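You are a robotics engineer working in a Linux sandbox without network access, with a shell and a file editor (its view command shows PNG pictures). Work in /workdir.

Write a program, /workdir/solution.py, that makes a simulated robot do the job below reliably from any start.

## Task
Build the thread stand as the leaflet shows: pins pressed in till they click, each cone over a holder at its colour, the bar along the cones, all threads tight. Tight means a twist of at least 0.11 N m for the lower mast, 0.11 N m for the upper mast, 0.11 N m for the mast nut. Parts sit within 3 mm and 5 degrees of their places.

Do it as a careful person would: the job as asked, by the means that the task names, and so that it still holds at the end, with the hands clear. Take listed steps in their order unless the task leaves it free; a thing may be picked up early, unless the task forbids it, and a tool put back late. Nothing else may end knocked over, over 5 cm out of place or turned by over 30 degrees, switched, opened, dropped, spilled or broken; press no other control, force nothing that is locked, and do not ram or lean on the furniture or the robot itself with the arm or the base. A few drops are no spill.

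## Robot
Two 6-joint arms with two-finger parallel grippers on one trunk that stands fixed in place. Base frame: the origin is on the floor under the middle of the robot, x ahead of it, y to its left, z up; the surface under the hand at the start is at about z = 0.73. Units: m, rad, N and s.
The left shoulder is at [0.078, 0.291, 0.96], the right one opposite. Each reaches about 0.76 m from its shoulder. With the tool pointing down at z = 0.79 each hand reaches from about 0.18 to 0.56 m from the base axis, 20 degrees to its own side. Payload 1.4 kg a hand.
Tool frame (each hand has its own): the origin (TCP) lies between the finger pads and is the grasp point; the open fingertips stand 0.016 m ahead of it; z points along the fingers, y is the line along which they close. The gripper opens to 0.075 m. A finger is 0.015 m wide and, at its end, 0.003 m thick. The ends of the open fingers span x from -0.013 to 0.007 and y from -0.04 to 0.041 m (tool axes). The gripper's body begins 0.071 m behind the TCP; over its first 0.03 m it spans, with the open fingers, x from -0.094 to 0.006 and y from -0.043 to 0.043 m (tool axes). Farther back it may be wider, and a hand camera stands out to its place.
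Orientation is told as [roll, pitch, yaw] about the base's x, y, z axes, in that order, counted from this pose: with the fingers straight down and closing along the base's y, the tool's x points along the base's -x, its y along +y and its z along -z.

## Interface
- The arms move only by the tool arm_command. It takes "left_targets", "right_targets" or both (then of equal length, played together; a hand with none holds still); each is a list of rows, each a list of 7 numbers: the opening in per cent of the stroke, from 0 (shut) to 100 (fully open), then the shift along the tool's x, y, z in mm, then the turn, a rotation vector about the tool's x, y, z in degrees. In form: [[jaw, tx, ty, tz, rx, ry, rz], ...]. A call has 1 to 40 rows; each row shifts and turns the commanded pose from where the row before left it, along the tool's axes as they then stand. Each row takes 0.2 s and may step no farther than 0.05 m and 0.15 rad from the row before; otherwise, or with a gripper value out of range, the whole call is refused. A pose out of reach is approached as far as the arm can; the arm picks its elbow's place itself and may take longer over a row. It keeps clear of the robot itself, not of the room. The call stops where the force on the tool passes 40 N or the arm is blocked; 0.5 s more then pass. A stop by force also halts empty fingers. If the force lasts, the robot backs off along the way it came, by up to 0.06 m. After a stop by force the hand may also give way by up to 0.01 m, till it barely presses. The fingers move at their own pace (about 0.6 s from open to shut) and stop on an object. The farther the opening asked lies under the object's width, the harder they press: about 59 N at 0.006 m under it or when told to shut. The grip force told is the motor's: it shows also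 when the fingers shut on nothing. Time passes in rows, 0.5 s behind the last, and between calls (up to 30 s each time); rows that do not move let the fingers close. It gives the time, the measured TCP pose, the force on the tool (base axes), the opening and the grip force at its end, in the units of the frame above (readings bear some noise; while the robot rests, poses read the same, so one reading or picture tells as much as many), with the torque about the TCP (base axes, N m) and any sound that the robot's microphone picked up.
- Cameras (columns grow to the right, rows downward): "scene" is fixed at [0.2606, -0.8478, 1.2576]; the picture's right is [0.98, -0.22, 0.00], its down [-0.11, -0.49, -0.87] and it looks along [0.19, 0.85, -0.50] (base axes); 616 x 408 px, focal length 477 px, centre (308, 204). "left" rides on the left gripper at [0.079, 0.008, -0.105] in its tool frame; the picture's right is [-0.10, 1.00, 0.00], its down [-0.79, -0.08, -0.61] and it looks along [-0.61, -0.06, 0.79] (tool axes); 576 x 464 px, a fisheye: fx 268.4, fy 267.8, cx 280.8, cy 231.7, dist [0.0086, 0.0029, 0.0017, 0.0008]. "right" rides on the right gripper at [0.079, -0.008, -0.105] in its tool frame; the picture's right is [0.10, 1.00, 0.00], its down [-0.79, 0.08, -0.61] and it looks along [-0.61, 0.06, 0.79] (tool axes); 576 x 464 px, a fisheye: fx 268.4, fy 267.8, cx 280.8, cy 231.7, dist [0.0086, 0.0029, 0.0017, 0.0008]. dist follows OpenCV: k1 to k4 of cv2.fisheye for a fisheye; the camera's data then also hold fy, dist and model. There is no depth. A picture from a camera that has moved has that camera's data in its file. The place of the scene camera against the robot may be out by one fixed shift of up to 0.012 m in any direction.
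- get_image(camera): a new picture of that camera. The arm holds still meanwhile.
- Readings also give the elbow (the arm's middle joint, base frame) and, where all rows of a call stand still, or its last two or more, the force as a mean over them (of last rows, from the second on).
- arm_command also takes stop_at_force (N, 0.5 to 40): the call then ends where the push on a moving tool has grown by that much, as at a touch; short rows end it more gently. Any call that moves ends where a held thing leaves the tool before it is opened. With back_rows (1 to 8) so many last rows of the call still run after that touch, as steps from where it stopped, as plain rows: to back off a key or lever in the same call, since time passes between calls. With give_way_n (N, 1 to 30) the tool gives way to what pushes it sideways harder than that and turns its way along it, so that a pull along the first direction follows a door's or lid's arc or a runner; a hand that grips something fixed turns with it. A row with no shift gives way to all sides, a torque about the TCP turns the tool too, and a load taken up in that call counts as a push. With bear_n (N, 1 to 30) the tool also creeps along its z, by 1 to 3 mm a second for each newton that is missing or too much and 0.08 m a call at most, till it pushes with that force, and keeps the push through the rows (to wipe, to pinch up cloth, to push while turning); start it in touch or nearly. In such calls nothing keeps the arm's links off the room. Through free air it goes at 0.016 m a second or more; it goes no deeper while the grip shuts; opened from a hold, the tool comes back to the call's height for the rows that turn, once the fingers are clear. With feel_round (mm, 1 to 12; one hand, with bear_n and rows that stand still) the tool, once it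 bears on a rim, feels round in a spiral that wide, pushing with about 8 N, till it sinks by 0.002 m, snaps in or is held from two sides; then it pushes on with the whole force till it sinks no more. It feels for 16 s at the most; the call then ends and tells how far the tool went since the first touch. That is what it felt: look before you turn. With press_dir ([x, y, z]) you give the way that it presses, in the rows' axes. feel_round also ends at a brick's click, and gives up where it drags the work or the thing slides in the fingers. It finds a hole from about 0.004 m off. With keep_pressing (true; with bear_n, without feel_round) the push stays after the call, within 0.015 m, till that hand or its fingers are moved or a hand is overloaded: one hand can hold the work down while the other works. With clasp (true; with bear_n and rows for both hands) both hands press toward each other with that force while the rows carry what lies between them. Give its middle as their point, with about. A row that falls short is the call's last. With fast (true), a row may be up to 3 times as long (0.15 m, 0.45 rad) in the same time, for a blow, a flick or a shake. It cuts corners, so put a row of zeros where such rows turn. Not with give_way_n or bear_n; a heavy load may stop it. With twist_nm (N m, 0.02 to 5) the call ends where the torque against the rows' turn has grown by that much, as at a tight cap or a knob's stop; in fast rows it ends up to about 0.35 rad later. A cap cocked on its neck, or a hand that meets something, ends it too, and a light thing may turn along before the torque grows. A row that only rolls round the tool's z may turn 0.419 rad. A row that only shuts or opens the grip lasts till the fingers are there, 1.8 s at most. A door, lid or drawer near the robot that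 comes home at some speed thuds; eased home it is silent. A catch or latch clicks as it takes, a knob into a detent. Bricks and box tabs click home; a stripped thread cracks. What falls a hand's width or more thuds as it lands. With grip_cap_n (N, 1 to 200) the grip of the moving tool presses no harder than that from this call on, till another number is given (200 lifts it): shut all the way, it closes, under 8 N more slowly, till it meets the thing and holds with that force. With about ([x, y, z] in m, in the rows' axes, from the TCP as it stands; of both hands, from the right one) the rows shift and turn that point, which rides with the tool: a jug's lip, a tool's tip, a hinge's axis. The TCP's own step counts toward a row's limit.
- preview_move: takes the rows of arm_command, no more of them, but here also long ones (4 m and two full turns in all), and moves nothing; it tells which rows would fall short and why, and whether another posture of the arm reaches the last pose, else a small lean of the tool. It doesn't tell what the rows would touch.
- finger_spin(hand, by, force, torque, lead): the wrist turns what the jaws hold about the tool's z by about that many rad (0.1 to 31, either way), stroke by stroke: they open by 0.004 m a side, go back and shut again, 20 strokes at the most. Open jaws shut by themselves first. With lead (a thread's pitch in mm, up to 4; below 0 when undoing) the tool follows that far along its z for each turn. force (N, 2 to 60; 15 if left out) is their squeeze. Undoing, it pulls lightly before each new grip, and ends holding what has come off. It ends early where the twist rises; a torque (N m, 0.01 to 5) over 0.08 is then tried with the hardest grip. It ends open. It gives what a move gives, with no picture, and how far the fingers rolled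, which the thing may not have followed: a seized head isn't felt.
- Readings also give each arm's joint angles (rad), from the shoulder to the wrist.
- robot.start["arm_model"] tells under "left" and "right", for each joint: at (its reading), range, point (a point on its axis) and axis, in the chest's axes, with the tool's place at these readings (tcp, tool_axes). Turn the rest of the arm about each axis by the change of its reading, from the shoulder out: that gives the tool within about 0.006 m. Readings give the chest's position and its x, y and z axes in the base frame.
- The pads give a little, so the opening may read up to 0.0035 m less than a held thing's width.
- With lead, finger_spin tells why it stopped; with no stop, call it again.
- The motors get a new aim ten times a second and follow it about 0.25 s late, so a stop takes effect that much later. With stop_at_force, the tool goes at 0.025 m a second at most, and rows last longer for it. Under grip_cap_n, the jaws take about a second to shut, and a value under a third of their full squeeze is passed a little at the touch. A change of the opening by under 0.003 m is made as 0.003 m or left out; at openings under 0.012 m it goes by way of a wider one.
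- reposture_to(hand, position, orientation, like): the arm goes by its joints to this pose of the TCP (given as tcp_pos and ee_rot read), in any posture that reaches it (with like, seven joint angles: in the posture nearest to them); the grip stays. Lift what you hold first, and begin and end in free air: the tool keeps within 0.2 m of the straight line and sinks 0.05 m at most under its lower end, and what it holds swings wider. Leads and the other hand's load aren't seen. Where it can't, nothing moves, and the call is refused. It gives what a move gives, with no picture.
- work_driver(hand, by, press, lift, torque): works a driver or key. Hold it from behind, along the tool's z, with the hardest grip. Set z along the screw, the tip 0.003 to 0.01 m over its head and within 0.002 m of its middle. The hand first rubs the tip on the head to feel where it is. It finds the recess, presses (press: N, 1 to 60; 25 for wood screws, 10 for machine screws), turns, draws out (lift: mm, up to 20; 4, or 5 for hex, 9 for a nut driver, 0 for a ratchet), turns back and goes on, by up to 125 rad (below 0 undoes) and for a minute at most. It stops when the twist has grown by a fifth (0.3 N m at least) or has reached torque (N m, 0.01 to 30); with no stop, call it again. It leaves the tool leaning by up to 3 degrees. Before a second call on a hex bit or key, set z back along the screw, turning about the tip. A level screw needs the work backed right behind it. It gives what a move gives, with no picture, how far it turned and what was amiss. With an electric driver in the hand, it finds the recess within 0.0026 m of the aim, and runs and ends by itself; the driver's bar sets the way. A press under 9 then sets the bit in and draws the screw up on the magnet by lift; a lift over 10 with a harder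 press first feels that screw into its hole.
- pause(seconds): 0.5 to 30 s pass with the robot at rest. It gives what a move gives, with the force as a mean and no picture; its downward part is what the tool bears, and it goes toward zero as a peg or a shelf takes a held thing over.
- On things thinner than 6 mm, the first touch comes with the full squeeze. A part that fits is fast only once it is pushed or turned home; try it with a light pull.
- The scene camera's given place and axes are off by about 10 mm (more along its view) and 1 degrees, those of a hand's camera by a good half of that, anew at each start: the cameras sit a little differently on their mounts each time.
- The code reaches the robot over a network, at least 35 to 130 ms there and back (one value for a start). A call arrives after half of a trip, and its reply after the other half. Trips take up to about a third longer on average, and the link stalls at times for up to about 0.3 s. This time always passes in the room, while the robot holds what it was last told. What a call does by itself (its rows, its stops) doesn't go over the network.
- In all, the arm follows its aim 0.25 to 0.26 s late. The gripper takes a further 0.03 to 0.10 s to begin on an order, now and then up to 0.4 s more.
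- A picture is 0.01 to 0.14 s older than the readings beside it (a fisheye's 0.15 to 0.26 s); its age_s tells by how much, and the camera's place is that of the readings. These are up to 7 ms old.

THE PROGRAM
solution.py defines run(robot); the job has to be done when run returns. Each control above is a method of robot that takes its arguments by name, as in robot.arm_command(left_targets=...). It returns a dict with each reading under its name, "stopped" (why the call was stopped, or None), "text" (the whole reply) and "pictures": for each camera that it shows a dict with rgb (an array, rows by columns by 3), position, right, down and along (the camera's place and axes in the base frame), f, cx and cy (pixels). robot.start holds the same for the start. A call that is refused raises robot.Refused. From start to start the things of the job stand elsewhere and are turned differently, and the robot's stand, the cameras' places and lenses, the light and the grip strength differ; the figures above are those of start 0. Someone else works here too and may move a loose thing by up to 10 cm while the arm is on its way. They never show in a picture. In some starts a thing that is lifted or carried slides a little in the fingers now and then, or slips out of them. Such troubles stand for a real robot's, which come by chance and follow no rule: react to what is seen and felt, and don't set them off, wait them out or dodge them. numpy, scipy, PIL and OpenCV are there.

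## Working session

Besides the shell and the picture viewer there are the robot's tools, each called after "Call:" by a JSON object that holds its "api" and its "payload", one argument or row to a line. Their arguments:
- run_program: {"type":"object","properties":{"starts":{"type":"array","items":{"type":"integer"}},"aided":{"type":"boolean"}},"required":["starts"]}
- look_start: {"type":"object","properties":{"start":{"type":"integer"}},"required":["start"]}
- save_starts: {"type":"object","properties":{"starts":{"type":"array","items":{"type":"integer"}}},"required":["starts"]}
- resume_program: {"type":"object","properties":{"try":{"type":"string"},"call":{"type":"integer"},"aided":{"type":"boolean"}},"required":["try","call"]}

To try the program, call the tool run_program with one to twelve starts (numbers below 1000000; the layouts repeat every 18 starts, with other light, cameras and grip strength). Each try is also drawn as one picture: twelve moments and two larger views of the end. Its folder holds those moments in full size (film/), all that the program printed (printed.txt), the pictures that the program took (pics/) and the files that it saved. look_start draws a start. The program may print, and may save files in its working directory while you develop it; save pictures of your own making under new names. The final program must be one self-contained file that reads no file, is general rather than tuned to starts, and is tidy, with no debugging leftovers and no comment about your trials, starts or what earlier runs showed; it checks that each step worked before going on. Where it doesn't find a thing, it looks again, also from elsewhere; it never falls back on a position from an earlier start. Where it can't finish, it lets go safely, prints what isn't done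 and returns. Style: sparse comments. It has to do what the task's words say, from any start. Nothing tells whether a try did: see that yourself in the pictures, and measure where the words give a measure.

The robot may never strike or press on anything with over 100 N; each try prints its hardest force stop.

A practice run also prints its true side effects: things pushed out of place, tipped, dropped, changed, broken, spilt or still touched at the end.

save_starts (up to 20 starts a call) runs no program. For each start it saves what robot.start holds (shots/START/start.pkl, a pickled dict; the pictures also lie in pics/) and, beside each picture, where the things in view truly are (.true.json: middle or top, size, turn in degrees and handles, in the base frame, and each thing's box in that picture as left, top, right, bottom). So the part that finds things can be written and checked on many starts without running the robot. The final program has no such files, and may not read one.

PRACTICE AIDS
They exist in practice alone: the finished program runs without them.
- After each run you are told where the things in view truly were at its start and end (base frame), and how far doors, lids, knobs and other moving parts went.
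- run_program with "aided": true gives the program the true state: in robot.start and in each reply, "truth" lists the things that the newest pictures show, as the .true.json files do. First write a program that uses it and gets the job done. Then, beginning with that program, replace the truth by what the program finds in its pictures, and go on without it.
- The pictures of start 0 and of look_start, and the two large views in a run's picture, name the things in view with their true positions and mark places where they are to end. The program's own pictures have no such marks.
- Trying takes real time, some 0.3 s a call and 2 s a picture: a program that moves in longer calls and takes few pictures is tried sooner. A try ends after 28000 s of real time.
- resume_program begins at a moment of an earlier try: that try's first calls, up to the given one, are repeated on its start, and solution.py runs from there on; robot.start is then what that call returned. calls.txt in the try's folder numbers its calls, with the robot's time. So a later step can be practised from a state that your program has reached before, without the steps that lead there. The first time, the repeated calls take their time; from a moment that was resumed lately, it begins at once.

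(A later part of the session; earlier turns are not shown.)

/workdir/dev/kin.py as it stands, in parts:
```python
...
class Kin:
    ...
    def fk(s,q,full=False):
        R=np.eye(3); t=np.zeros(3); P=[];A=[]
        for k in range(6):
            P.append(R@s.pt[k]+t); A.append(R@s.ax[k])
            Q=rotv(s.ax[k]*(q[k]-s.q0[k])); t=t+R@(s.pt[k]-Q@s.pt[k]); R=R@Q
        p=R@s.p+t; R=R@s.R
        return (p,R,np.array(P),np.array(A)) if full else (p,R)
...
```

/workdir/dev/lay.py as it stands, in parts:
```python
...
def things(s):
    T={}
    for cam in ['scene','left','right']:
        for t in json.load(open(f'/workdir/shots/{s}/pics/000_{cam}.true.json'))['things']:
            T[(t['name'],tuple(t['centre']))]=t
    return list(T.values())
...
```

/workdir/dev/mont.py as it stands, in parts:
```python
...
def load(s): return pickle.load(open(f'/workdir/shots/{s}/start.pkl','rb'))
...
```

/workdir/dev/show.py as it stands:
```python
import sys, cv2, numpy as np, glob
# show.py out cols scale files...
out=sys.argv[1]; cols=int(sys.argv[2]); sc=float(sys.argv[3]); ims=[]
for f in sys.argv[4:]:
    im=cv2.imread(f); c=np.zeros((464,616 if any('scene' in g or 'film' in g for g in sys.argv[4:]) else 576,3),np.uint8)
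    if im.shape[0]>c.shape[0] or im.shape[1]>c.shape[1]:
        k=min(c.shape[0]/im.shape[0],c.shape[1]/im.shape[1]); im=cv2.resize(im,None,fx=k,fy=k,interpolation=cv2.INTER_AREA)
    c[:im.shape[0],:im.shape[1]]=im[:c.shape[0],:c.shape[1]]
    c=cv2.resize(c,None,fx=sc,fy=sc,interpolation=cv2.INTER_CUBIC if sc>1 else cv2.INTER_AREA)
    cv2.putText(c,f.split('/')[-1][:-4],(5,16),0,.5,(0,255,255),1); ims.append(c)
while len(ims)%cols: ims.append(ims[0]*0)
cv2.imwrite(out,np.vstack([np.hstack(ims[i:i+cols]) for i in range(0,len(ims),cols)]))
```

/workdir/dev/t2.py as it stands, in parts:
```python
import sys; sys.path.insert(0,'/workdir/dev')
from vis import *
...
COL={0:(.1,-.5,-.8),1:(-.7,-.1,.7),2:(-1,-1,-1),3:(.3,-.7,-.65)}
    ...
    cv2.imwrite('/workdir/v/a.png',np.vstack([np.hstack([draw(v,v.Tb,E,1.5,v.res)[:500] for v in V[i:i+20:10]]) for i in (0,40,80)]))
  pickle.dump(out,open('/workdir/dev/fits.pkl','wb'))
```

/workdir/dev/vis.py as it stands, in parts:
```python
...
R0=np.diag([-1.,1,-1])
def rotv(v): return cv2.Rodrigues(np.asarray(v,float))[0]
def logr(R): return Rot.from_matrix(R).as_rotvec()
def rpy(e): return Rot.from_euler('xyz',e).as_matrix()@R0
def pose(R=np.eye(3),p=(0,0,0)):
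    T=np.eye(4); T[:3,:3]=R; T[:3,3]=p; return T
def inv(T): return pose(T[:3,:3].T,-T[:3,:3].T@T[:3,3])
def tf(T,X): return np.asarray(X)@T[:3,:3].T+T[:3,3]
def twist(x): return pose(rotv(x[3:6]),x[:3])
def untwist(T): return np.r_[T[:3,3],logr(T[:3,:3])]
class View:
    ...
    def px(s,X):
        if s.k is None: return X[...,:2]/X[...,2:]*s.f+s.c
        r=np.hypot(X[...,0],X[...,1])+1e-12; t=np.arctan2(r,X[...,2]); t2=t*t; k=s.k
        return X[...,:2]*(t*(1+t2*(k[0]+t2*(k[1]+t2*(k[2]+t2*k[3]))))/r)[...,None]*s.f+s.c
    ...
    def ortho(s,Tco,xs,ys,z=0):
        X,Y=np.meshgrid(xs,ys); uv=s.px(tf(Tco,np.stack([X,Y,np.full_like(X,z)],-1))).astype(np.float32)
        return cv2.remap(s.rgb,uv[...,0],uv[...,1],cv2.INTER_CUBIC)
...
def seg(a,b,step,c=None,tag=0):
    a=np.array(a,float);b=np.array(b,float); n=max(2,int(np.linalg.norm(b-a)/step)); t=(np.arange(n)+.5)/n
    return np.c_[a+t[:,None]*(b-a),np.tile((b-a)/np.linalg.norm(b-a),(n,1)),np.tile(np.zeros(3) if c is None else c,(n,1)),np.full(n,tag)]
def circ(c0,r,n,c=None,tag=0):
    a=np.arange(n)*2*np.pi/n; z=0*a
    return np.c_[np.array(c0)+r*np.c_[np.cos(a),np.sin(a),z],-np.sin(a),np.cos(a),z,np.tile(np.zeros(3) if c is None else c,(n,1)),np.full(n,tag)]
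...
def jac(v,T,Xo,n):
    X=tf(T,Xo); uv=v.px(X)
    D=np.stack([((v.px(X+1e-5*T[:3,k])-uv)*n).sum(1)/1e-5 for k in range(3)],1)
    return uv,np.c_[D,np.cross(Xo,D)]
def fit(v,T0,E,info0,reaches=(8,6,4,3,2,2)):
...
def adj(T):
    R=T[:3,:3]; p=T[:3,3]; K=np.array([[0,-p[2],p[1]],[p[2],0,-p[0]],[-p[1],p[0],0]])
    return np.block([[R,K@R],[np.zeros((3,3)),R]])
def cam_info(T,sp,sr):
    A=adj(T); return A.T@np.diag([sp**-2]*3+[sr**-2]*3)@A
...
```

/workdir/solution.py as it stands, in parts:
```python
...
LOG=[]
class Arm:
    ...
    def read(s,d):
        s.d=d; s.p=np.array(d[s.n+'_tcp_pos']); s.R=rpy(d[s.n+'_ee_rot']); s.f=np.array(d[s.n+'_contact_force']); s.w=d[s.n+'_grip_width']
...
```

View /workdir/v/a.png

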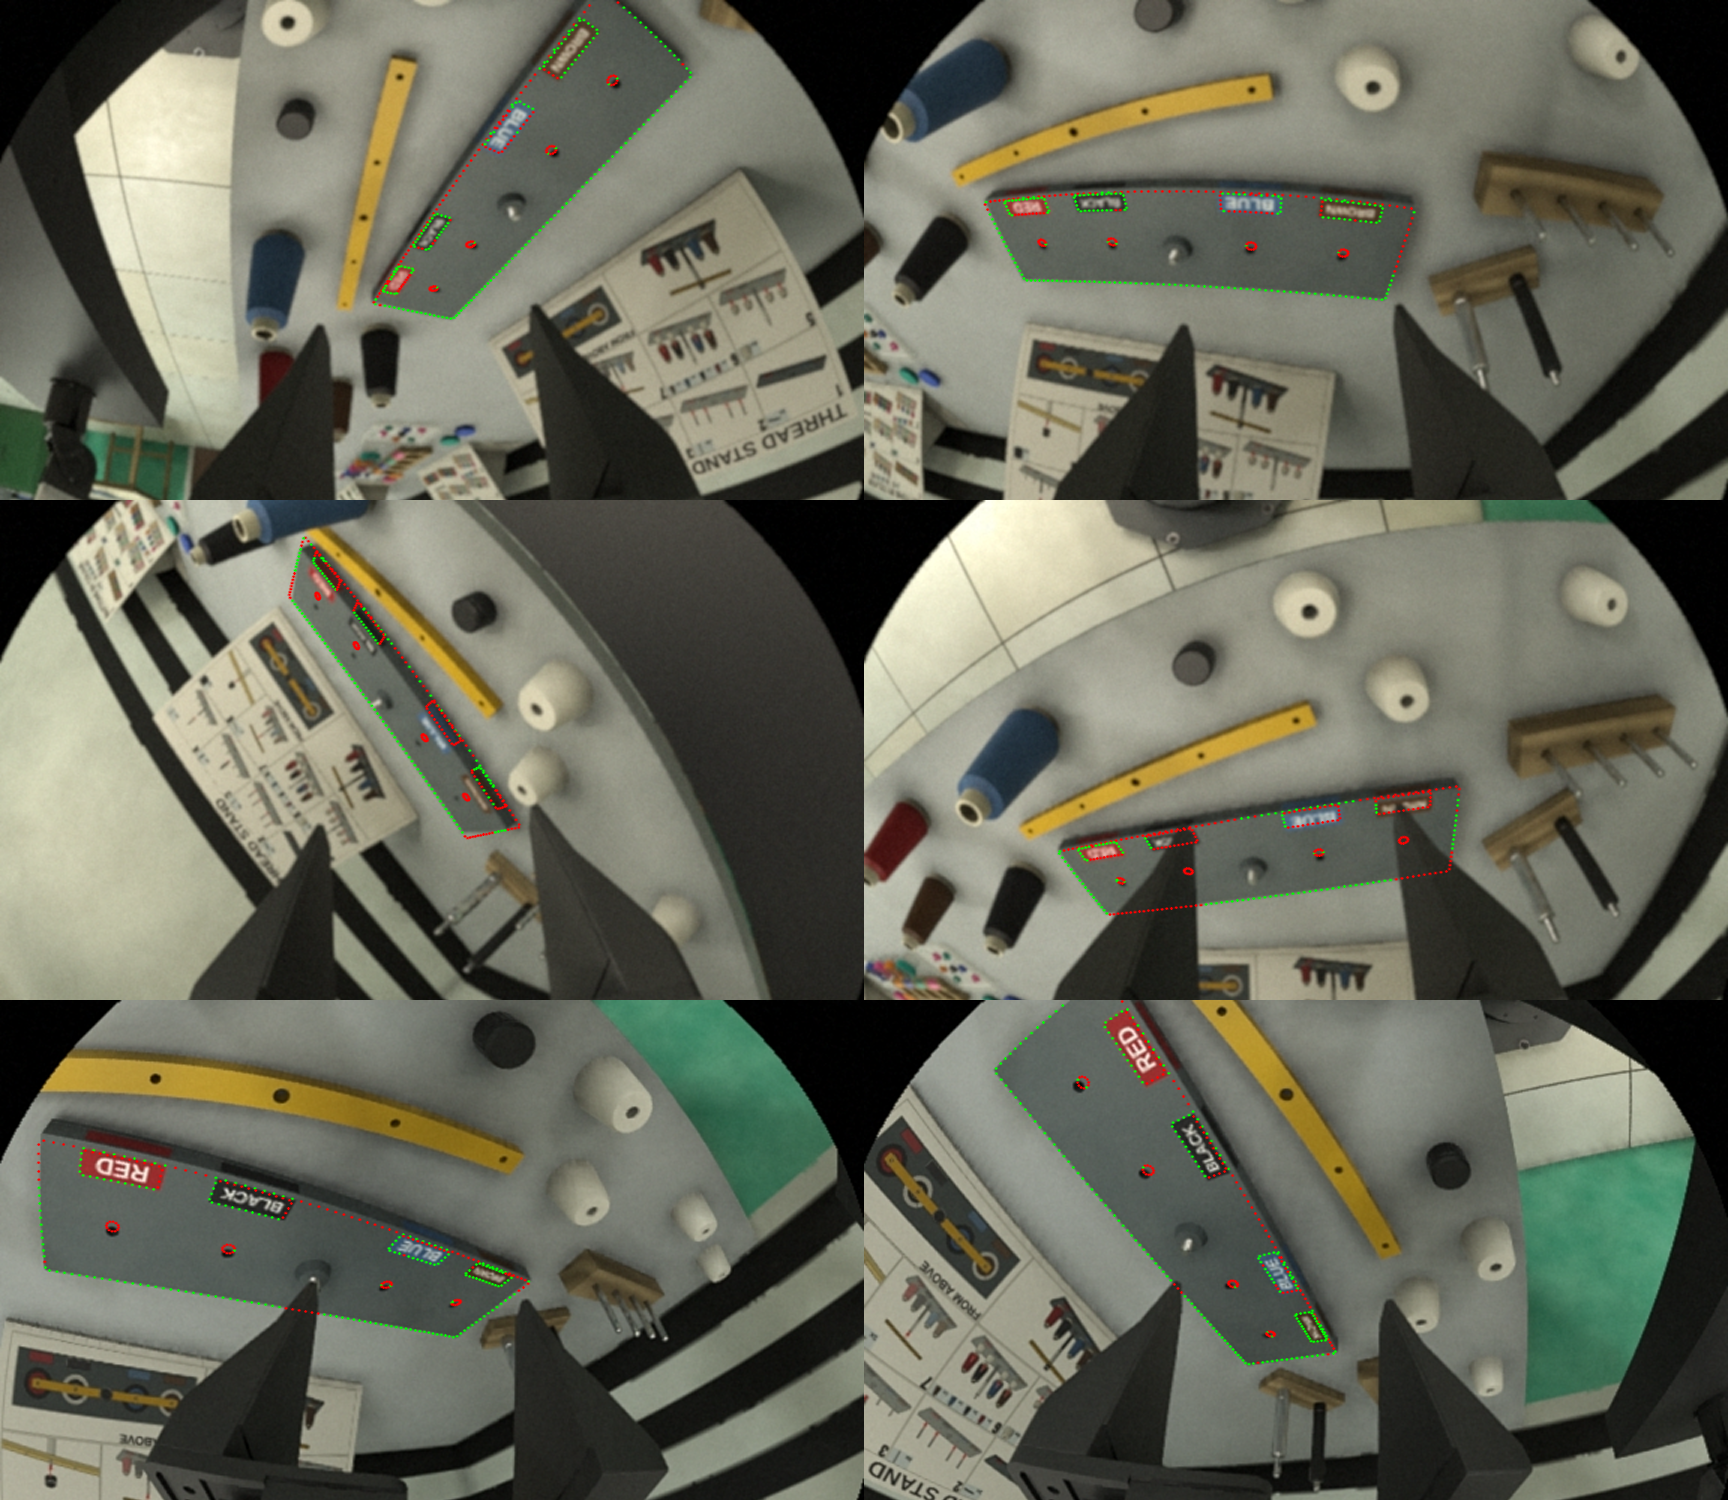

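```bash
cd /workdir; cat > dev/t3.py <<'E'
import sys; sys.path.insert(0,'/workdir/dev')
from vis import *
from t2 import COL,coarse
G=dict(W=.055,h1=.065,h2=.145,hr=.0042,lw=.024,l0=-.0535,l1=-.0365,hy=0.001,lx1=.065,lx2=.145,L=.195)
def sg(a,b,n,c,tag): return seg(a,b,np.linalg.norm(np.subtract(a,b))/(n+.5),c,tag)
def base_edges(g,cam):
    L,W=g['L'],g['W']; E=[]
    C=[(-L,-W,0),(L,-W,0),(L,W,0),(-L,W,0)]
    side=[cam[1]<-.05,cam[0]>.19,cam[1]>.05,cam[0]<-.19]
    for i in range(4): E.append(sg(C[i],C[(i+1)%4],[60,18][i%2],(1,1,1) if side[i] else (-1,-1,-1),i))
    for i,(x,lx) in enumerate(zip((-g['h2'],-g['h1'],g['h1'],g['h2']),(-g['lx2'],-g['lx1'],g['lx1'],g['lx2']))):
        E.append(circ((x,g['hy'],0),g['hr'],12,(-1,-1,-1),4+i))
        C=[(lx-g['lw'],g['l0'],0),(lx+g['lw'],g['l0'],0),(lx+g['lw'],g['l1'],0),(lx-g['lw'],g['l1'],0)]
        for j in range(4): E.append(sg(C[j],C[(j+1)%4],[12,4][j%2],COL[i],8+i))
    return np.vstack(E)
out=pickle.load(open('/workdir/dev/fits.pkl','rb'))
V=[v for st in out for v in out[st][1] if v.res['score']>.5 and np.linalg.norm(v.Tb[:3,3])<.27][::2]
print(len(V)); keys=[k for k in G if k!='L']
for it in range(6):
    A=np.eye(len(keys)+3)*1e-3; b=np.zeros(len(keys)+3); sc=[]
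    for v in V:
        cam=inv(v.Tb)[:3,3]; E=base_edges(G,cam)
        v.Tb,H,r=fit(v,v.Tb,E,cam_info(v.Tb,.015,.05),(4,3) if it<3 else (2,)); sc.append(r['score'])
        uv,J=jac(v,v.Tb,E[:,:3],r['n']); Jg=[]
        for k in keys:
            g=dict(G); g[k]+=1e-5; Jg.append(((v.px(tf(v.Tb,base_edges(g,cam)[:,:3]))-uv)*r['n']).sum(1)/1e-5)
        Jg+=[((uv-v.c)*r['n']).sum(1),r['n'][:,0],r['n'][:,1]]
        Jg=np.array(Jg).T; W=r['w']/(1+(r['r']/(1.5 if it<3 else .6))**2)
        Hp=np.linalg.inv(J.T@(W[:,None]*J)); C=Jg.T@(W[:,None]*J)
        A+=Jg.T@(W[:,None]*Jg)-C@Hp@C.T; b+=Jg.T@(W*r['r'])-C@Hp@J.T@(W*r['r'])
    print('with intrinsics',np.linalg.solve(A,b)[-3:]); n=len(keys); d=np.linalg.solve(A[:n,:n],b[:n])
    for k,x in zip(keys,d): G[k]+=x
    print(np.mean(sc).round(3),{k:round(float(x)*1000,2) for k,x in G.items()})
xs=np.arange(-.21,.21,.00025); ys=np.arange(.065,-.065,-.00025)
M=np.median([v.ortho(v.Tb,xs,ys) for v in V[::2]],0).astype(np.uint8)
cv2.imwrite('/workdir/v/a.png',M[:,:,::-1])
E
time python3 dev/t3.py
```

```text
10
with intrinsics [ 0.0064  1.7722 -0.5737]
0.556 {'W': 54.25, 'h1': 64.97, 'h2': 145.06, 'hr': 3.68, 'lw': 24.83, 'l0': -52.75, 'l1': -34.33, 'hy': 4.41, 'lx1': 64.89, 'lx2': 144.92, 'L': 195.0}
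with intrinsics [-0.0003  1.3395  0.1095]
0.744 {'W': 54.42, 'h1': 64.97, 'h2': 145.07, 'hr': 3.87, 'lw': 24.96, 'l0': -52.03, 'l1': -33.55, 'hy': 6.18, 'lx1': 64.99, 'lx2': 145.09, 'L': 195.0}
with intrinsics [0.     0.8613 0.396 ]
0.824 {'W': 54.81, 'h1': 65.02, 'h2': 145.08, 'hr': 3.97, 'lw': 25.0, 'l0': -51.58, 'l1': -33.15, 'hy': 6.82, 'lx1': 65.09, 'lx2': 145.32, 'L': 195.0}
with intrinsics [0.0003 0.2257 0.1116]
0.807 {'W': 54.88, 'h1': 65.07, 'h2': 145.14, 'hr': 3.97, 'lw': 24.99, 'l0': -51.42, 'l1': -33.17, 'hy': 6.85, 'lx1': 65.13, 'lx2': 145.41, 'L': 195.0}
with intrinsics [-0.0004  0.2646  0.0203]
0.808 {'W': 54.98, 'h1': 65.06, 'h2': 145.15, 'hr': 3.99, 'lw': 25.0, 'l0': -51.33, 'l1': -33.14, 'hy': 6.92, 'lx1': 65.14, 'lx2': 145.44, 'L': 195.0}
with intrinsics [-0.0006  0.3087 -0.0556]
0.826 {'W': 55.05, 'h1': 65.07, 'h2': 145.16, 'hr': 3.99, 'lw': 25.0, 'l0': -51.26, 'l1': -33.1, 'hy': 6.96, 'lx1': 65.15, 'lx2': 145.46, 'L': 195.0}
real	0m2.809s
user	0m2.244s
sys	0m0.419s
```

View /workdir/v/a.png

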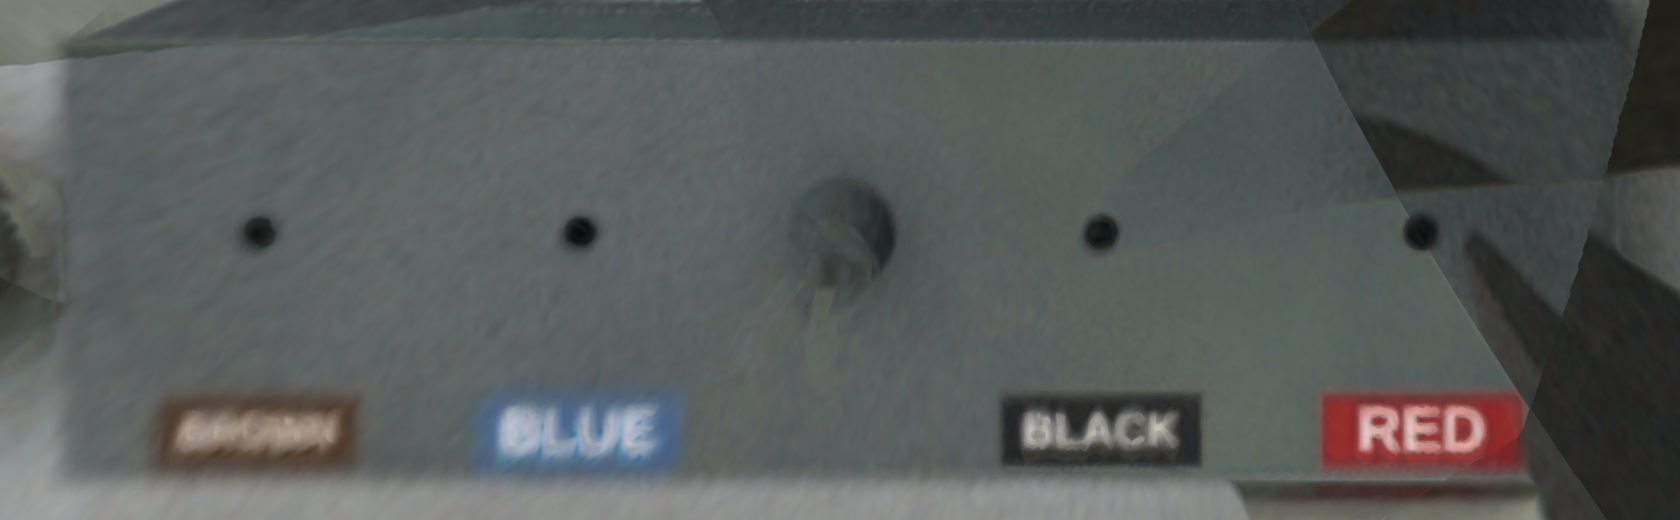

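```bash
cd /workdir; cat > dev/t4.py <<'E'
import sys; sys.path.insert(0,'/workdir/dev')
from vis import *
from t2 import COL,feat
def base_edges(cam):
    L,W=.195,.055; E=[]
    C=[(-L,-W,0),(L,-W,0),(L,W,0),(-L,W,0)]
    side=[cam[1]<-.05,cam[0]>.19,cam[1]>.05,cam[0]<-.19]
    for i in range(4): E.append(seg(C[i],C[(i+1)%4],.007,(1,1,1) if side[i] else (-1,-1,-1),i))
    for i,x in enumerate((-.145,-.065,.065,.145)):
        E.append(circ((x,.007,0),.004,12,(-1,-1,-1),4+i))
        C=[(x-.025,-.051,0),(x+.025,-.051,0),(x+.025,-.033,0),(x-.025,-.033,0)]
        for j in range(4): E.append(seg(C[j],C[(j+1)%4],.004,COL[i],8+i))
    return np.vstack(E)
if __name__=='__main__':
  out=pickle.load(open('/workdir/dev/fits.pkl','rb'))
  for st in out:
    for v in out[st][1]:
        best=None
        for dy in (0,-.004,.004):
            T=v.Tb@pose(p=(0,dy,0)); E=base_edges(inv(T)[:3,3])
            r=fit(v,T,E,cam_info(T,.015,.05),(6,4,3,2,2))
            if best is None or r[2]['score']>best[2]['score']: best=r
        v.Tb,v.H,v.res=best; del v.img
    print(np.percentile([v.res['score'] for v in out[st][1]],[5,10,25,50,75]))
  pickle.dump(out,open('/workdir/dev/fits2.pkl','wb'))
E
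python3 dev/t4.py
cat > dev/t5.py <<'E'
import sys; sys.path.insert(0,'/workdir/dev')
from vis import *
from kin import Kin
from scipy.optimize import least_squares
out=pickle.load(open('/workdir/dev/fits2.pkl','rb'))
def grav(K,q):
    p,R,P,A=K.fk(q,True)
    ms=[(1,1.5,(P[1]+P[2])/2),(2,1.0,(P[2]+P[3])/2),(3,.45,(P[3]+P[4])/2),(4,.4,P[5]),(5,.7,p+R@[-.04,0,-.09])]
    return np.array([sum(A[j]@np.cross(c-P[j],[0,0,-9.81*m]) for k,m,c in ms if k>=j) for j in range(6)])
for st,(x,y,yaw) in {12:(.455,.005,95),9:(.515,.008,-95)}.items():
  s,VV=out[st]; B=pose(rotv([0,0,np.radians(yaw)]),[x,y,.749])
  for arm in('left','right'):
    K=Kin(s['arm_model'][arm],np.array(s['chest position']))
    V=[v for v in VV if v.arm==arm and v.res['score']>.6 and v.res['N']>150]
    for v in V:
        d=v.d['state']; v.q=np.array(d[arm+'_joint angles'])[[0,1,3,4,5,6]]; v.Tt=pose(rpy(d[arm+'_ee_rot']),d[arm+'_tcp_pos']); v.g=grav(K,v.q)
        p,R,v.P,v.A=K.fk(v.q,True); v.fke=np.r_[(p-v.Tt[:3,3])*1000,np.degrees(logr(R@v.Tt[:3,:3].T))]
        v.tau=np.array([v.A[j]@(np.cross(p-v.P[j],d[arm+'_contact_force'])+d[arm+'_moment']) for j in range(6)])
        v.L=np.linalg.cholesky(np.linalg.inv(np.linalg.inv(v.H)*4+np.linalg.inv(cam_info(v.Tb,.0003,.001)))).T
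    print(st,arm,len(V),'fk err',np.abs([v.fke for v in V]).max(0).round(2),'mount',untwist(inv(V[0].Tt)@V[0].T))
    def pred(x,v,mode):
        dq=np.zeros(6)
        if mode>=1: dq=dq+x[9:15]
        if mode>=2: dq=dq+x[15:21]*v.g
        if mode>=3: dq=dq+x[21:27]*np.tanh(v.g/.05)
        if mode>=4: dq=dq+x[27:33]*np.tanh(v.tau/.2)
        T=pose(*K.fk(v.q+dq)[::-1])@inv(pose(*K.fk(v.q)[::-1]))@v.T@twist(x[:6])
        return inv(T)@B@twist(np.r_[x[6:8],x[33],0,0,x[8]])
    sig=np.r_[[.005]*3,[.012]*3,.0005,.0005,.005,[.05]*6,[.05]*6,[.03]*6,[.02]*6,.003]
    for mode in range(5):
        f=lambda x:np.r_[np.concatenate([v.L@untwist(inv(v.Tb)@pred(x,v,mode)) for v in V]),x/sig]
        r=least_squares(f,np.zeros(34),loss='soft_l1',x_scale=sig,max_nfev=8); x=r.x
        e=np.array([untwist(inv(v.Tb)@pred(x,v,mode)) for v in V])
        print(' mode',mode,'cost %.0f'%r.cost,'rms mm',(e[:,:3].std(0)*1e3).round(2),'deg',np.degrees(e[:,3:].std(0)).round(2))
        if mode in(2,4): print('   cam',(x[:3]*1e3).round(1),np.degrees(x[3:6]).round(2),'z',(x[33]*1e3).round(1),'off',np.degrees(x[9:15]).round(2),'c',np.degrees(x[15:21]).round(2),'\n   bl',np.degrees(x[21:27]).round(2),'fr',np.degrees(x[27:33]).round(2))
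E
time python3 dev/t5.py
```

```text
[0.6582 0.6763 0.7236 0.7786 0.8272]
[0.1971 0.3338 0.7224 0.8353 0.9066]
12 left 68 fk err [0.74 0.55 0.93 0.13 0.2  0.16] mount [ 0.0791  0.0075 -0.1044 -0.496  -0.5479  1.6021]
 mode 0 cost 521 rms mm [3.4 4.2 3.2] deg [0.85 0.49 0.52]
 mode 1 cost 153 rms mm [2.66 1.24 1.17] deg [0.26 0.31 0.29]
 mode 2 cost 749 rms mm [3.51 3.23 2.13] deg [0.33 0.3  0.3 ]
   cam [ 0.  -1.  -0.6] [ 0.17 -0.04  0.09] z 0.0 off [ 0.75 -0.04  0.11 -0.14  1.63 -1.67] c [-0.   -0.01  0.11 -0.4   0.28  0.  ] 
   bl [0. 0. 0. 0. 0. 0.] fr [0. 0. 0. 0. 0. 0.]
 mode 3 cost 816 rms mm [3.68 3.64 2.03] deg [0.37 0.31 0.3 ]
 mode 4 cost 558 rms mm [3.39 2.75 2.04] deg [0.3  0.29 0.3 ]
   cam [ 0.  -1.1 -0.8] [ 0.17 -0.03  0.07] z 0.0 off [ 0.54 -0.2   0.09 -0.1   1.35 -1.4 ] c [ 0.   -0.02  0.09 -0.28  0.2   0.  ] 
   bl [0.   0.2  0.03 0.04 0.16 0.03] fr [ 0.14 -0.01  0.    0.02  0.07 -0.04]
12 right 72 fk err [0.5  0.64 1.05 0.17 0.16 0.13] mount [ 0.0798 -0.0081 -0.1047 -0.5338 -0.4846  1.4167]
 mode 0 cost 395 rms mm [1.67 1.92 1.44] deg [0.4  0.28 0.4 ]
 mode 1 cost 177 rms mm [1.22 1.05 0.88] deg [0.28 0.15 0.41]
 mode 2 cost 172 rms mm [1.19 0.96 0.85] deg [0.29 0.15 0.4 ]
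   cam [-1.1  2.4  2.9] [-0.42 -0.14  0.12] z 0.1 off [-0.52  0.22 -0.5   0.33 -0.26  2.46] c [-0.    0.02  0.11  0.01 -0.27  0.09] 
   bl [0. 0. 0. 0. 0. 0.] fr [0. 0. 0. 0. 0. 0.]
 mode 3 cost 165 rms mm [1.25 0.97 0.73] deg [0.29 0.15 0.4 ]
 mode 4 cost 112 rms mm [0.81 0.79 0.67] deg [0.25 0.16 0.38]
   cam [-1.1  1.5  3.5] [-0.41 -0.06  0.18] z 0.4 off [-0.6  -0.42 -0.3   0.42 -0.22  2.48] c [-0.    0.03  0.1   0.1  -0.33  0.09] 
   bl [-0.    0.33 -0.11 -0.02  0.06  0.65] fr [ 0.11  0.02  0.03 -0.08  0.04  0.04]
9 left 57 fk err [0.82 0.78 0.84 0.13 0.17 0.12] mount [ 0.0792  0.0078 -0.1043 -0.4964 -0.5486  1.6022]
 mode 0 cost 443 rms mm [1.31 1.48 2.83] deg [0.53 0.3  0.44]
 mode 1 cost 277 rms mm [1.24 0.91 1.26] deg [0.23 0.26 0.23]
 mode 2 cost 489 rms mm [1.69 1.48 1.67] deg [0.6  0.39 0.22]
   cam [ 0.5 -0.4 -1. ] [0.   0.1  0.06] z -0.0 off [ 0.13 -0.25  0.08  0.11 -0.3  -0.23] c [-0.    0.05 -0.1   0.05  0.3   0.  ] 
   bl [0. 0. 0. 0. 0. 0.] fr [0. 0. 0. 0. 0. 0.]
 mode 3 cost 484 rms mm [1.64 1.37 1.76] deg [0.57 0.48 0.21]
 mode 4 cost 472 rms mm [1.47 1.35 1.76] deg [0.57 0.47 0.19]
   cam [ 0.3 -0.3 -0.7] [-0.    0.07  0.04] z -0.1 off [ 0.16 -0.23  0.06  0.15 -0.22 -0.14] c [ 0.    0.05 -0.1   0.02  0.09  0.  ] 
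   bl [ 0.   -0.08  0.02  0.05  0.24  0.02] fr [ 0.08 -0.01  0.    0.02  0.03 -0.01]
9 right 56 fk err [0.79 0.78 0.89 0.13 0.15 0.18] mount [ 0.0797 -0.0083 -0.1045 -0.533  -0.4833  1.4164]
 mode 0 cost 1536 rms mm [6.43 5.93 5.07] deg [1.27 1.41 0.79]
 mode 1 cost 956 rms mm [3.49 2.94 3.91] deg [0.3  0.4  0.22]
 mode 2 cost 3156 rms mm [3.45 6.   6.38] deg [0.51 0.65 0.31]
   cam [ 0.2  0.  -0.2] [-0.03 -0.02  0.06] z -0.0 off [-0.12 -0.32 -0.04 -0.06 -0.6   1.1 ] c [ 0.   -0.08 -0.27 -0.06  0.01 -0.  ] 
   bl [0. 0. 0. 0. 0. 0.] fr [0. 0. 0. 0. 0. 0.]
 mode 3 cost 3267 rms mm [3.87 5.99 4.52] deg [0.56 0.65 0.34]
 mode 4 cost 3567 rms mm [3.93 6.34 4.56] deg [0.59 0.68 0.35]
   cam [ 0.2  0.  -0. ] [-0.02  0.01  0.03] z -0.0 off [ 0.11 -0.16 -0.06 -0.05 -0.4   0.49] c [-0.    0.   -0.28 -0.06 -0.01 -0.  ] 
   bl [ 0.   -0.06 -0.02 -0.02 -0.05 -0.01] fr [ 0.02  0.02 -0.01 -0.01  0.01 -0.  ]
real	1m26.489s
user	1m37.486s
sys	0m0.222s
```

```bash
cd /workdir; cat > dev/t5.py <<'E'
import os; os.environ['OMP_NUM_THREADS']='1'
import sys; sys.path.insert(0,'/workdir/dev')
from vis import *
from kin import Kin
out=pickle.load(open('/workdir/dev/fits2.pkl','rb'))
def grav(K,q):
    p,R,P,A=K.fk(q,True)
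    ms=[(1,1.5,(P[1]+P[2])/2),(2,1.0,(P[2]+P[3])/2),(3,.45,(P[3]+P[4])/2),(4,.4,P[5]),(5,.7,p+R@[-.04,0,-.09])]
    M=np.array([sum(np.cross(c-P[j],[0,0,-9.81*m]) for k,m,c in ms if k>=j) for j in range(6)])
    return (A*M).sum(1),M
def screw(a,p): return np.r_[np.cross(p,a),a]
for st,(x,y,yaw) in {12:(.455,.005,95),9:(.515,.008,-95)}.items():
  s,VV=out[st]; B=pose(rotv([0,0,np.radians(yaw)]),[x,y,.749])
  for arm in('left','right'):
    K=Kin(s['arm_model'][arm],np.array(s['chest position']))
    V=[v for v in VV if v.arm==arm and v.res['score']>.68 and v.res['N']>150]
    mount=inv(pose(rpy(V[0].d['state'][arm+'_ee_rot']),V[0].d['state'][arm+'_tcp_pos']))@V[0].T
    for v in V:
        d=v.d['state']; v.q=np.array(d[arm+'_joint angles'])[[0,1,3,4,5,6]]; v.g,v.M=grav(K,v.q)
        p,R,v.P,v.A=K.fk(v.q,True)
        v.tau=np.array([v.A[j]@(np.cross(p-v.P[j],d[arm+'_contact_force'])+d[arm+'_moment']) for j in range(6)])
        v.L=np.linalg.cholesky(np.linalg.inv(np.linalg.inv(v.H)*2+np.linalg.inv(cam_info(v.Tb,.0005,.0015)))).T
        S=np.array([screw(v.A[j],v.P[j]) for j in range(6)]).T
        v.c=dict(cam=(adj(v.T),[.005]*3+[.012]*3),world=(adj(B),[.001,.001,.003,1e-5,1e-5,.01]),off=(S,[.05]*6),comp=(S*v.g,[.02]*6),bl=(S*np.tanh(v.g/.03),[.02]*6),fr=(S*np.tanh(v.tau/.2),[.01]*6),
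          flex=(np.array([screw(v.M[j]-v.A[j]*v.g[j],v.P[j]) for j in range(6)]).T,[.02]*6),gain=(S*(v.q-[0,.8,1.5,1,1.57,0]),[.03]*6),sin=(np.c_[S*np.sin(v.q),S*np.cos(v.q)],[.03]*12),sin2=(np.c_[S*np.sin(2*v.q),S*np.cos(2*v.q)],[.03]*12),
          geo=(np.hstack([np.array([screw(a,v.P[j]) for a in (np.cross(v.A[j],v.A[j+1] if j in(0,3,4) else v.P[j+1]-v.P[j]),)]).T for j in range(5)]),[.02]*5),base=(np.eye(6),[.005]*3+[.01]*3))
    print(st,arm,len(V))
    for use in ['','comp','bl','fr','flex','gain','sin','sin2','geo','base','comp bl fr','comp bl fr flex gain geo base sin']:
        use=['cam','world','off']+use.split(); sig=np.concatenate([V[0].c[k][1] for k in use]); x=np.zeros(len(sig))
        Js=[np.hstack([v.c[k][0] for k in use]) for v in V]
        for it in range(8):
            H=np.diag(sig**-2.); b=-x/sig**2; E=[];cost=0
            for v,J in zip(V,Js):
                Tc=v.T@twist(adj(inv(v.T))@J@x); e=untwist(inv(v.Tb)@inv(Tc)@B); E.append(np.r_[untwist(inv(Tc)@B@inv(v.Tb))])
                Jb=v.L@adj(inv(B))@J; r=v.L@e; w=1/(1+r@r/20); H+=w*Jb.T@Jb; b+=w*Jb.T@r; cost+=20*np.log1p(r@r/20)
            x+=np.linalg.solve(H,b)
        E=np.abs(E); i=0; txt=''
        for k in use:
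            n=len(V[0].c[k][1]); 
            if len(use)==4 and k==use[-1] or len(use)==3 or len(use)==6 and k in use[3:]: txt+=f' {k} {np.degrees(x[i:i+n]).round(2)}' if k not in('cam','world') else f' {k} {(x[i:i+3]*1e3).round(1)}{np.degrees(x[i+3:i+6]).round(1)}'
            i+=n
        print('  %-9s'%' '.join(use[3:])[:9],'%.1f'%(cost/len(V)),(np.median(E[:,:3],0)*1e3).round(1),np.degrees(np.median(E[:,3:],0)).round(2),txt if len(use)!=4 or use[-1] in('comp','bl','fr','gain') else '')
E
time python3 dev/t5.py
```

```text
12 left 57
            4.1 [1.1 1.1 0.8] [0.12 0.16 0.13]  cam [ 0.  -3.7 -9.1][ 0.2 -0.2 -0.1] world [-1.4 -1.5  3.1][-0.  -0.   0.1] off [ 0.54  0.43  0.32 -0.39  1.45 -1.61]
  comp      3.7 [1.  1.  0.8] [0.14 0.16 0.12]  comp [0.   0.03 0.05 0.15 0.13 0.12]
  bl        3.5 [1.1 1.2 0.9] [0.11 0.19 0.14]  bl [0.   0.31 0.03 0.12 0.02 0.1 ]
  fr        3.1 [1.  1.1 0.8] [0.14 0.11 0.15]  fr [ 0.12 -0.07  0.09 -0.08  0.05  0.02]
  flex      3.7 [0.9 1.  0.8] [0.15 0.16 0.12] 
  gain      3.6 [1.  1.  0.8] [0.15 0.14 0.12]  gain [-0.25  0.04 -0.08 -0.21 -0.11 -0.08]
  sin       3.3 [0.9 1.1 0.7] [0.13 0.16 0.12] 
  sin2      3.4 [1.  1.1 0.8] [0.15 0.17 0.13] 
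  geo       3.9 [1.1 1.  0.8] [0.13 0.14 0.12] 
  base      4.0 [0.9 1.1 0.8] [0.13 0.15 0.12] 
  comp bl f 2.2 [1.  1.1 0.6] [0.13 0.13 0.11]  comp [ 0.    0.03  0.05  0.16 -0.05  0.  ] bl [ 0.    0.29 -0.03  0.12  0.05  0.1 ] fr [ 0.12  0.    0.   -0.01  0.04  0.03]
  comp bl f 1.7 [0.8 0.9 0.6] [0.13 0.11 0.1 ] 
12 right 71
            5.0 [1.5 0.8 0.5] [0.2  0.27 0.09]  cam [-1.4  1.   3.5][-0.5 -0.1  0.2] world [-0.1 -0.1  0.5][-0.   0.   0.4] off [-0.49  0.28  0.17  0.32 -0.15  2.72]
  comp      4.4 [1.3 0.9 0.4] [0.16 0.28 0.08]  comp [ 0.    0.04  0.07  0.08 -0.07  1.57]
  bl        4.4 [1.4 0.9 0.4] [0.18 0.22 0.12]  bl [ 0.    0.36  0.01  0.07 -0.01  0.33]
  fr        4.2 [1.6 0.9 0.5] [0.17 0.24 0.08]  fr [ 0.11  0.02  0.03 -0.06  0.05 -0.  ]
  flex      4.5 [1.3 0.9 0.4] [0.17 0.27 0.09] 
  gain      4.3 [1.1 0.9 0.4] [0.16 0.22 0.09]  gain [-0.19  0.03 -0.2  -0.16  0.16 -0.12]
  sin       4.2 [1.1 0.9 0.5] [0.14 0.2  0.11] 
  sin2      4.3 [1.1 0.9 0.5] [0.15 0.21 0.11] 
  geo       4.6 [1.2 0.9 0.6] [0.17 0.21 0.07] 
  base      4.3 [0.9 0.6 0.5] [0.11 0.19 0.09] 
  comp bl f 3.1 [1.2 0.8 0.4] [0.17 0.19 0.09]  comp [ 0.    0.04  0.09  0.05 -0.28 -0.01] bl [ 0.    0.33 -0.02 -0.02  0.04  0.38] fr [ 0.12  0.02  0.01 -0.06  0.04  0.04]
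  comp bl f 2.0 [0.6 0.7 0.3] [0.09 0.1  0.06] 
9 left 55
            8.7 [1.6 1.7 0.5] [0.29 0.22 0.26]  cam [-3.8 -4.  -2.9][-0.5  0.8  0.9] world [-2.1 -4.7  0.1][0.  0.  0.9] off [-0.11  0.45 -0.41 -0.89 -0.55 -1.01]
  comp      8.0 [1.1 1.3 0.5] [0.22 0.22 0.21]  comp [ 0.    0.07 -0.27  0.67  0.55  1.35]
  bl        8.1 [1.2 1.6 0.5] [0.26 0.19 0.24]  bl [ 0.    0.06 -0.06 -0.13 -0.    0.85]
  fr        7.6 [1.4 1.7 0.5] [0.31 0.22 0.24]  fr [ 0.12 -0.02  0.06 -0.06  0.03 -0.06]
  flex      8.0 [1.1 1.5 0.5] [0.23 0.19 0.19] 
  gain      7.9 [1.3 1.4 0.5] [0.21 0.26 0.19]  gain [ 0.02  0.37 -0.32 -0.75 -0.45 -0.04]
  sin       7.2 [1.3 1.7 0.5] [0.22 0.25 0.18] 
  sin2      7.4 [1.1 1.7 0.5] [0.19 0.25 0.17] 
  geo       6.8 [1.5 1.4 0.7] [0.2  0.21 0.16] 
  base      4.5 [0.9 0.9 0.5] [0.12 0.12 0.09] 
  comp bl f 6.5 [1.  1.5 0.5] [0.23 0.18 0.18]  comp [ 0.    0.06 -0.23  0.47 -0.38  0.1 ] bl [ 0.   -0.12  0.15 -0.1   0.07  0.86] fr [ 0.12 -0.04  0.07 -0.08  0.02 -0.01]
  comp bl f 2.1 [0.7 0.7 0.4] [0.09 0.1  0.07] 
9 right 56
            6.0 [1.3 1.7 0.6] [0.21 0.23 0.26]  cam [ 2.   7.6 -6.2][-0.  -0.2  0.1] world [  8.3 -10.3   3.7][ 0.  -0.  -0.3] off [ 0.33  0.4   0.11 -3.96 -0.44  4.22]
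  comp      5.2 [1.2 1.5 0.5] [0.21 0.17 0.15]  comp [ 0.    0.1   0.02 -0.05  0.39  0.64]
  bl        6.0 [1.3 1.7 0.6] [0.21 0.22 0.26]  bl [ 0.    0.06  0.01 -0.55 -0.01  0.08]
  fr        4.8 [1.2 1.6 0.5] [0.21 0.19 0.2 ]  fr [ 0.1   0.03 -0.03  0.04  0.1  -0.1 ]
  flex      5.0 [1.3 1.6 0.6] [0.24 0.16 0.15] 
  gain      4.7 [1.1 1.5 0.6] [0.19 0.14 0.15]  gain [-0.26  0.34 -0.4  -0.12 -0.1  -0.01]
  sin       4.5 [1.1 1.5 0.5] [0.2  0.14 0.14] 
  sin2      4.4 [1.1 1.5 0.5] [0.2  0.13 0.12] 
  geo       5.3 [1.2 1.6 0.6] [0.17 0.18 0.21] 
  base      3.9 [0.7 0.7 0.2] [0.08 0.11 0.1 ] 
  comp bl f 4.1 [1.  1.4 0.4] [0.22 0.16 0.13]  comp [ 0.    0.1   0.    0.01  0.13 -0.02] bl [ 0.   -0.27  0.17 -0.52  0.04  0.23] fr [ 0.11 -0.01  0.02  0.    0.03 -0.05]
  comp bl f 2.0 [0.6 0.6 0.2] [0.08 0.07 0.05] 
real	0m5.635s
user	0m5.289s
sys	0m0.185s
```

```bash
cd /workdir
cat > dev/kin2.py <<'E'
class Kin:
    """Closed-form kinematics of one arm, from the model that the robot gives."""
    def __init__(self, model, chest):
        pick = [0, 1, 3, 4, 5, 6]
        self.q0, self.limit = np.array(model["at"])[pick], np.array(model["range"])[pick]
        self.point = np.array(model["point"])[pick] + chest
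        self.axis = np.array([unit(a) for a in np.array(model["axis"])[pick]])
        self.tool = pose(Rot.from_matrix(np.array(model["tool_axes"]).T).as_matrix(), model["tcp"] + chest)
        self.ref = np.array([0, 0, 1, 1, 1, 0]) * np.pi / 2
        T, P, A = self.chain(self.ref)
        self.foot = P[0]
        self.shoulder = np.array([P[1, 0] - P[0, 0], P[1, 2]])
        self.upper, self.fore = (P[2] - P[1])[[0, 2]], (P[3] - P[2])[[0, 2]]
        self.drop = P[3, 2] - P[4, 2]
        self.wrist = tf(inv(T), [P[5, 0], P[5, 1], P[4, 2]])
        self.sign = np.sign([A[0, 2], A[1, 1], A[2, 1], A[3, 1], A[4, 0], -A[5, 2]])

    def chain(self, q):
        T, P, A = np.eye(4), [], []
        for point, axis, angle in zip(self.point, self.axis, q - self.q0):
            P.append(tf(T, point))
            A.append(T[:3, :3] @ axis)
            R = rotv(axis * angle)
            T = T @ pose(R, point - R @ point)
        return T @ self.tool, np.array(P), np.array(A)

    def fk(self, q):
        return self.chain(q)[0]

    def ik(self, T, margin=0.0):
        w = tf(T, self.wrist)
        az = math.atan2(w[1] - self.foot[1], w[0] - self.foot[0])
        R = rotv([0, 0, -az]) @ T[:3, :3]
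        pitch = math.atan2(-R[0, 2], -R[2, 2])
        R = rotv([0, -pitch, 0]) @ R
        side = math.atan2(R[1, 2], -R[2, 2])
        roll = math.atan2(R[0, 1], -R[0, 0])
        span = np.array([math.hypot(*(w - self.foot)[:2]) + self.drop * math.sin(pitch),
                         w[2] + self.drop * math.cos(pitch)]) - self.shoulder
        a, b, c = norm(self.upper), norm(self.fore), norm(span)
        if not 0.1 < c < (a + b) * math.cos(margin * 1.5):
            return None
        lean = math.atan2(*span)
        up = lean - math.acos((a * a + c * c - b * b) / (2 * a * c)) - math.atan2(*self.upper)
        fore = lean + math.acos((b * b + c * c - a * a) / (2 * b * c)) - math.atan2(*self.fore)
        q = self.ref + self.sign * [az, up, fore - up, pitch - fore, side, roll]
        return q if np.all((q > self.limit[:, 0] + margin) & (q < self.limit[:, 1] - margin)) else None
E
cat > dev/t6.py <<'E'
import sys,math,time; sys.path.insert(0,'/workdir/dev')
from vis import *
from numpy.linalg import norm
def unit(v): return np.asarray(v,float)/norm(v)
exec(open('/workdir/dev/kin2.py').read())
s=pickle.load(open('/workdir/shots/3/start.pkl','rb'))
for n in('left','right'):
    K=Kin(s['arm_model'][n],np.array(s['chest position'])); print(K.sign,K.wrist,K.upper,K.fore,K.drop)
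    t=time.time(); E=[]
    for i in range(200):
        q=K.q0+np.random.normal(0,.3,6)*[1,1,1,.2,1,2]; q[3]-=.4; r=K.ik(K.fk(q))
        if r is not None: E.append(np.abs(r-q))
    print(len(E),np.median(E,0),np.max(E,0),time.time()-t)
E
python3 dev/t6.py
cat > dev/exp3.py <<'E'
def run(robot):
    s=robot.start; out=[]
    K={n:Kin(s['arm_model'][n],np.array(s['chest position'])) for n in('left','right')}
    C={n:pose(rpy(s[n+'_ee_rot']),s[n+'_tcp_pos']) for n in K}
    def go(n,T,still=0,step=.04,jaw=100,tag=None,**kw):
        d=untwist(inv(C[n])@T); m=int(max(1,np.ceil(norm(d[:3])/step),np.ceil(norm(d[3:])/.13)))
        rows=[[jaw]+list(rotv(d[3:]*k/m).T@d[:3]/m*1000)+list(np.degrees(d[3:]/m)) for k in range(m)]+[[jaw,0,0,0,0,0,0]]*still
        r=robot.arm_command(**{n+'_targets':[[float(x) for x in r] for r in rows]},**kw); C[n]=T
        if 'reach' in r['text']: print('short',tag)
        out.append(dict(n=n,cmd=T,r=r,tag=tag)); return r
    def at(n,p,tilt=0,yaw=0):
        a=np.arctan2(p[1]-K[n].foot[1],p[0]-K[n].foot[0])
        return pose(rotv([0,0,a])@rotv([0,-np.radians(tilt),0])@rpy([0,0,np.radians(yaw)]),p)
    go('right',at('right',[.25,-.4,.98],10))
    for pi,T in enumerate([at('left',[.42,.05,.9],10),at('left',[.3,.25,.9],0)]):
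        go('left',T,2); q0=K['left'].ik(T)
        for j in range(6):
            for k,a in enumerate([.06,.05,.04,.03,.02,.01,0,-.01,-.02,-.025,-.03,-.033,-.036,-.04,0,.02,0]):
                q=q0.copy(); q[j]+=a; go('left',K['left'].fk(q),2,tag=(pi,j,k))
    go('left',at('left',[.35,.08,.93],0,0),2)
    for p,t,y in [([.33,-.12,.90],0,70),([.40,-.1,.88],20,40)]:
        T=pose(rotv([0,0,np.radians(y)])@rotv([0,-np.radians(t+25),0])@R0,p); go('right',T,2); d=robot.get_image(camera='right'); d['arm']='right'; d['state']=out[-1]['r']; LOG.append(d)
    robot.get_image(camera='scene')
    pickle.dump((dict(s),out,LOG),open('log.pkl','wb'))
E
(echo "import math; from numpy.linalg import norm"; sed -n 1,11p dev/vis.py; echo "LOG=[]"; echo "def unit(v): return np.asarray(v,float)/norm(v)"; sed -n 12,13p dev/vis.py | grep def; cat dev/kin2.py dev/exp3.py) > solution.py; python3 -c "import solution"; head -16 solution.py | tail -6
```

```text
[-1.  1.  1.  1.  1. -1.] [-0.044  -0.     -0.1663] [0.    0.264] [0.245 0.06 ] 0.07396572353104336
198 [0.     0.0002 0.0003 0.0001 0.0001 0.    ] [0.0001 0.0004 0.0007 0.0004 0.0002 0.0001] 0.02990102767944336
[ 1.  1.  1.  1. -1.  1.] [-0.044  -0.     -0.1663] [-0.     0.264] [0.2449 0.06  ] 0.07397337658370184
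197 [0.     0.0001 0.0001 0.0001 0.0001 0.    ] [0.0001 0.0004 0.0008 0.0004 0.0002 0.0002] 0.029363155364990234
def inv(T): return pose(T[:3,:3].T,-T[:3,:3].T@T[:3,3])
def tf(T,X): return np.asarray(X)@T[:3,:3].T+T[:3,3]
LOG=[]
def unit(v): return np.asarray(v,float)/norm(v)
def twist(x): return pose(rotv(x[3:6]),x[:3])
def untwist(T): return np.r_[T[:3,3],logr(T[:3,:3])]
```

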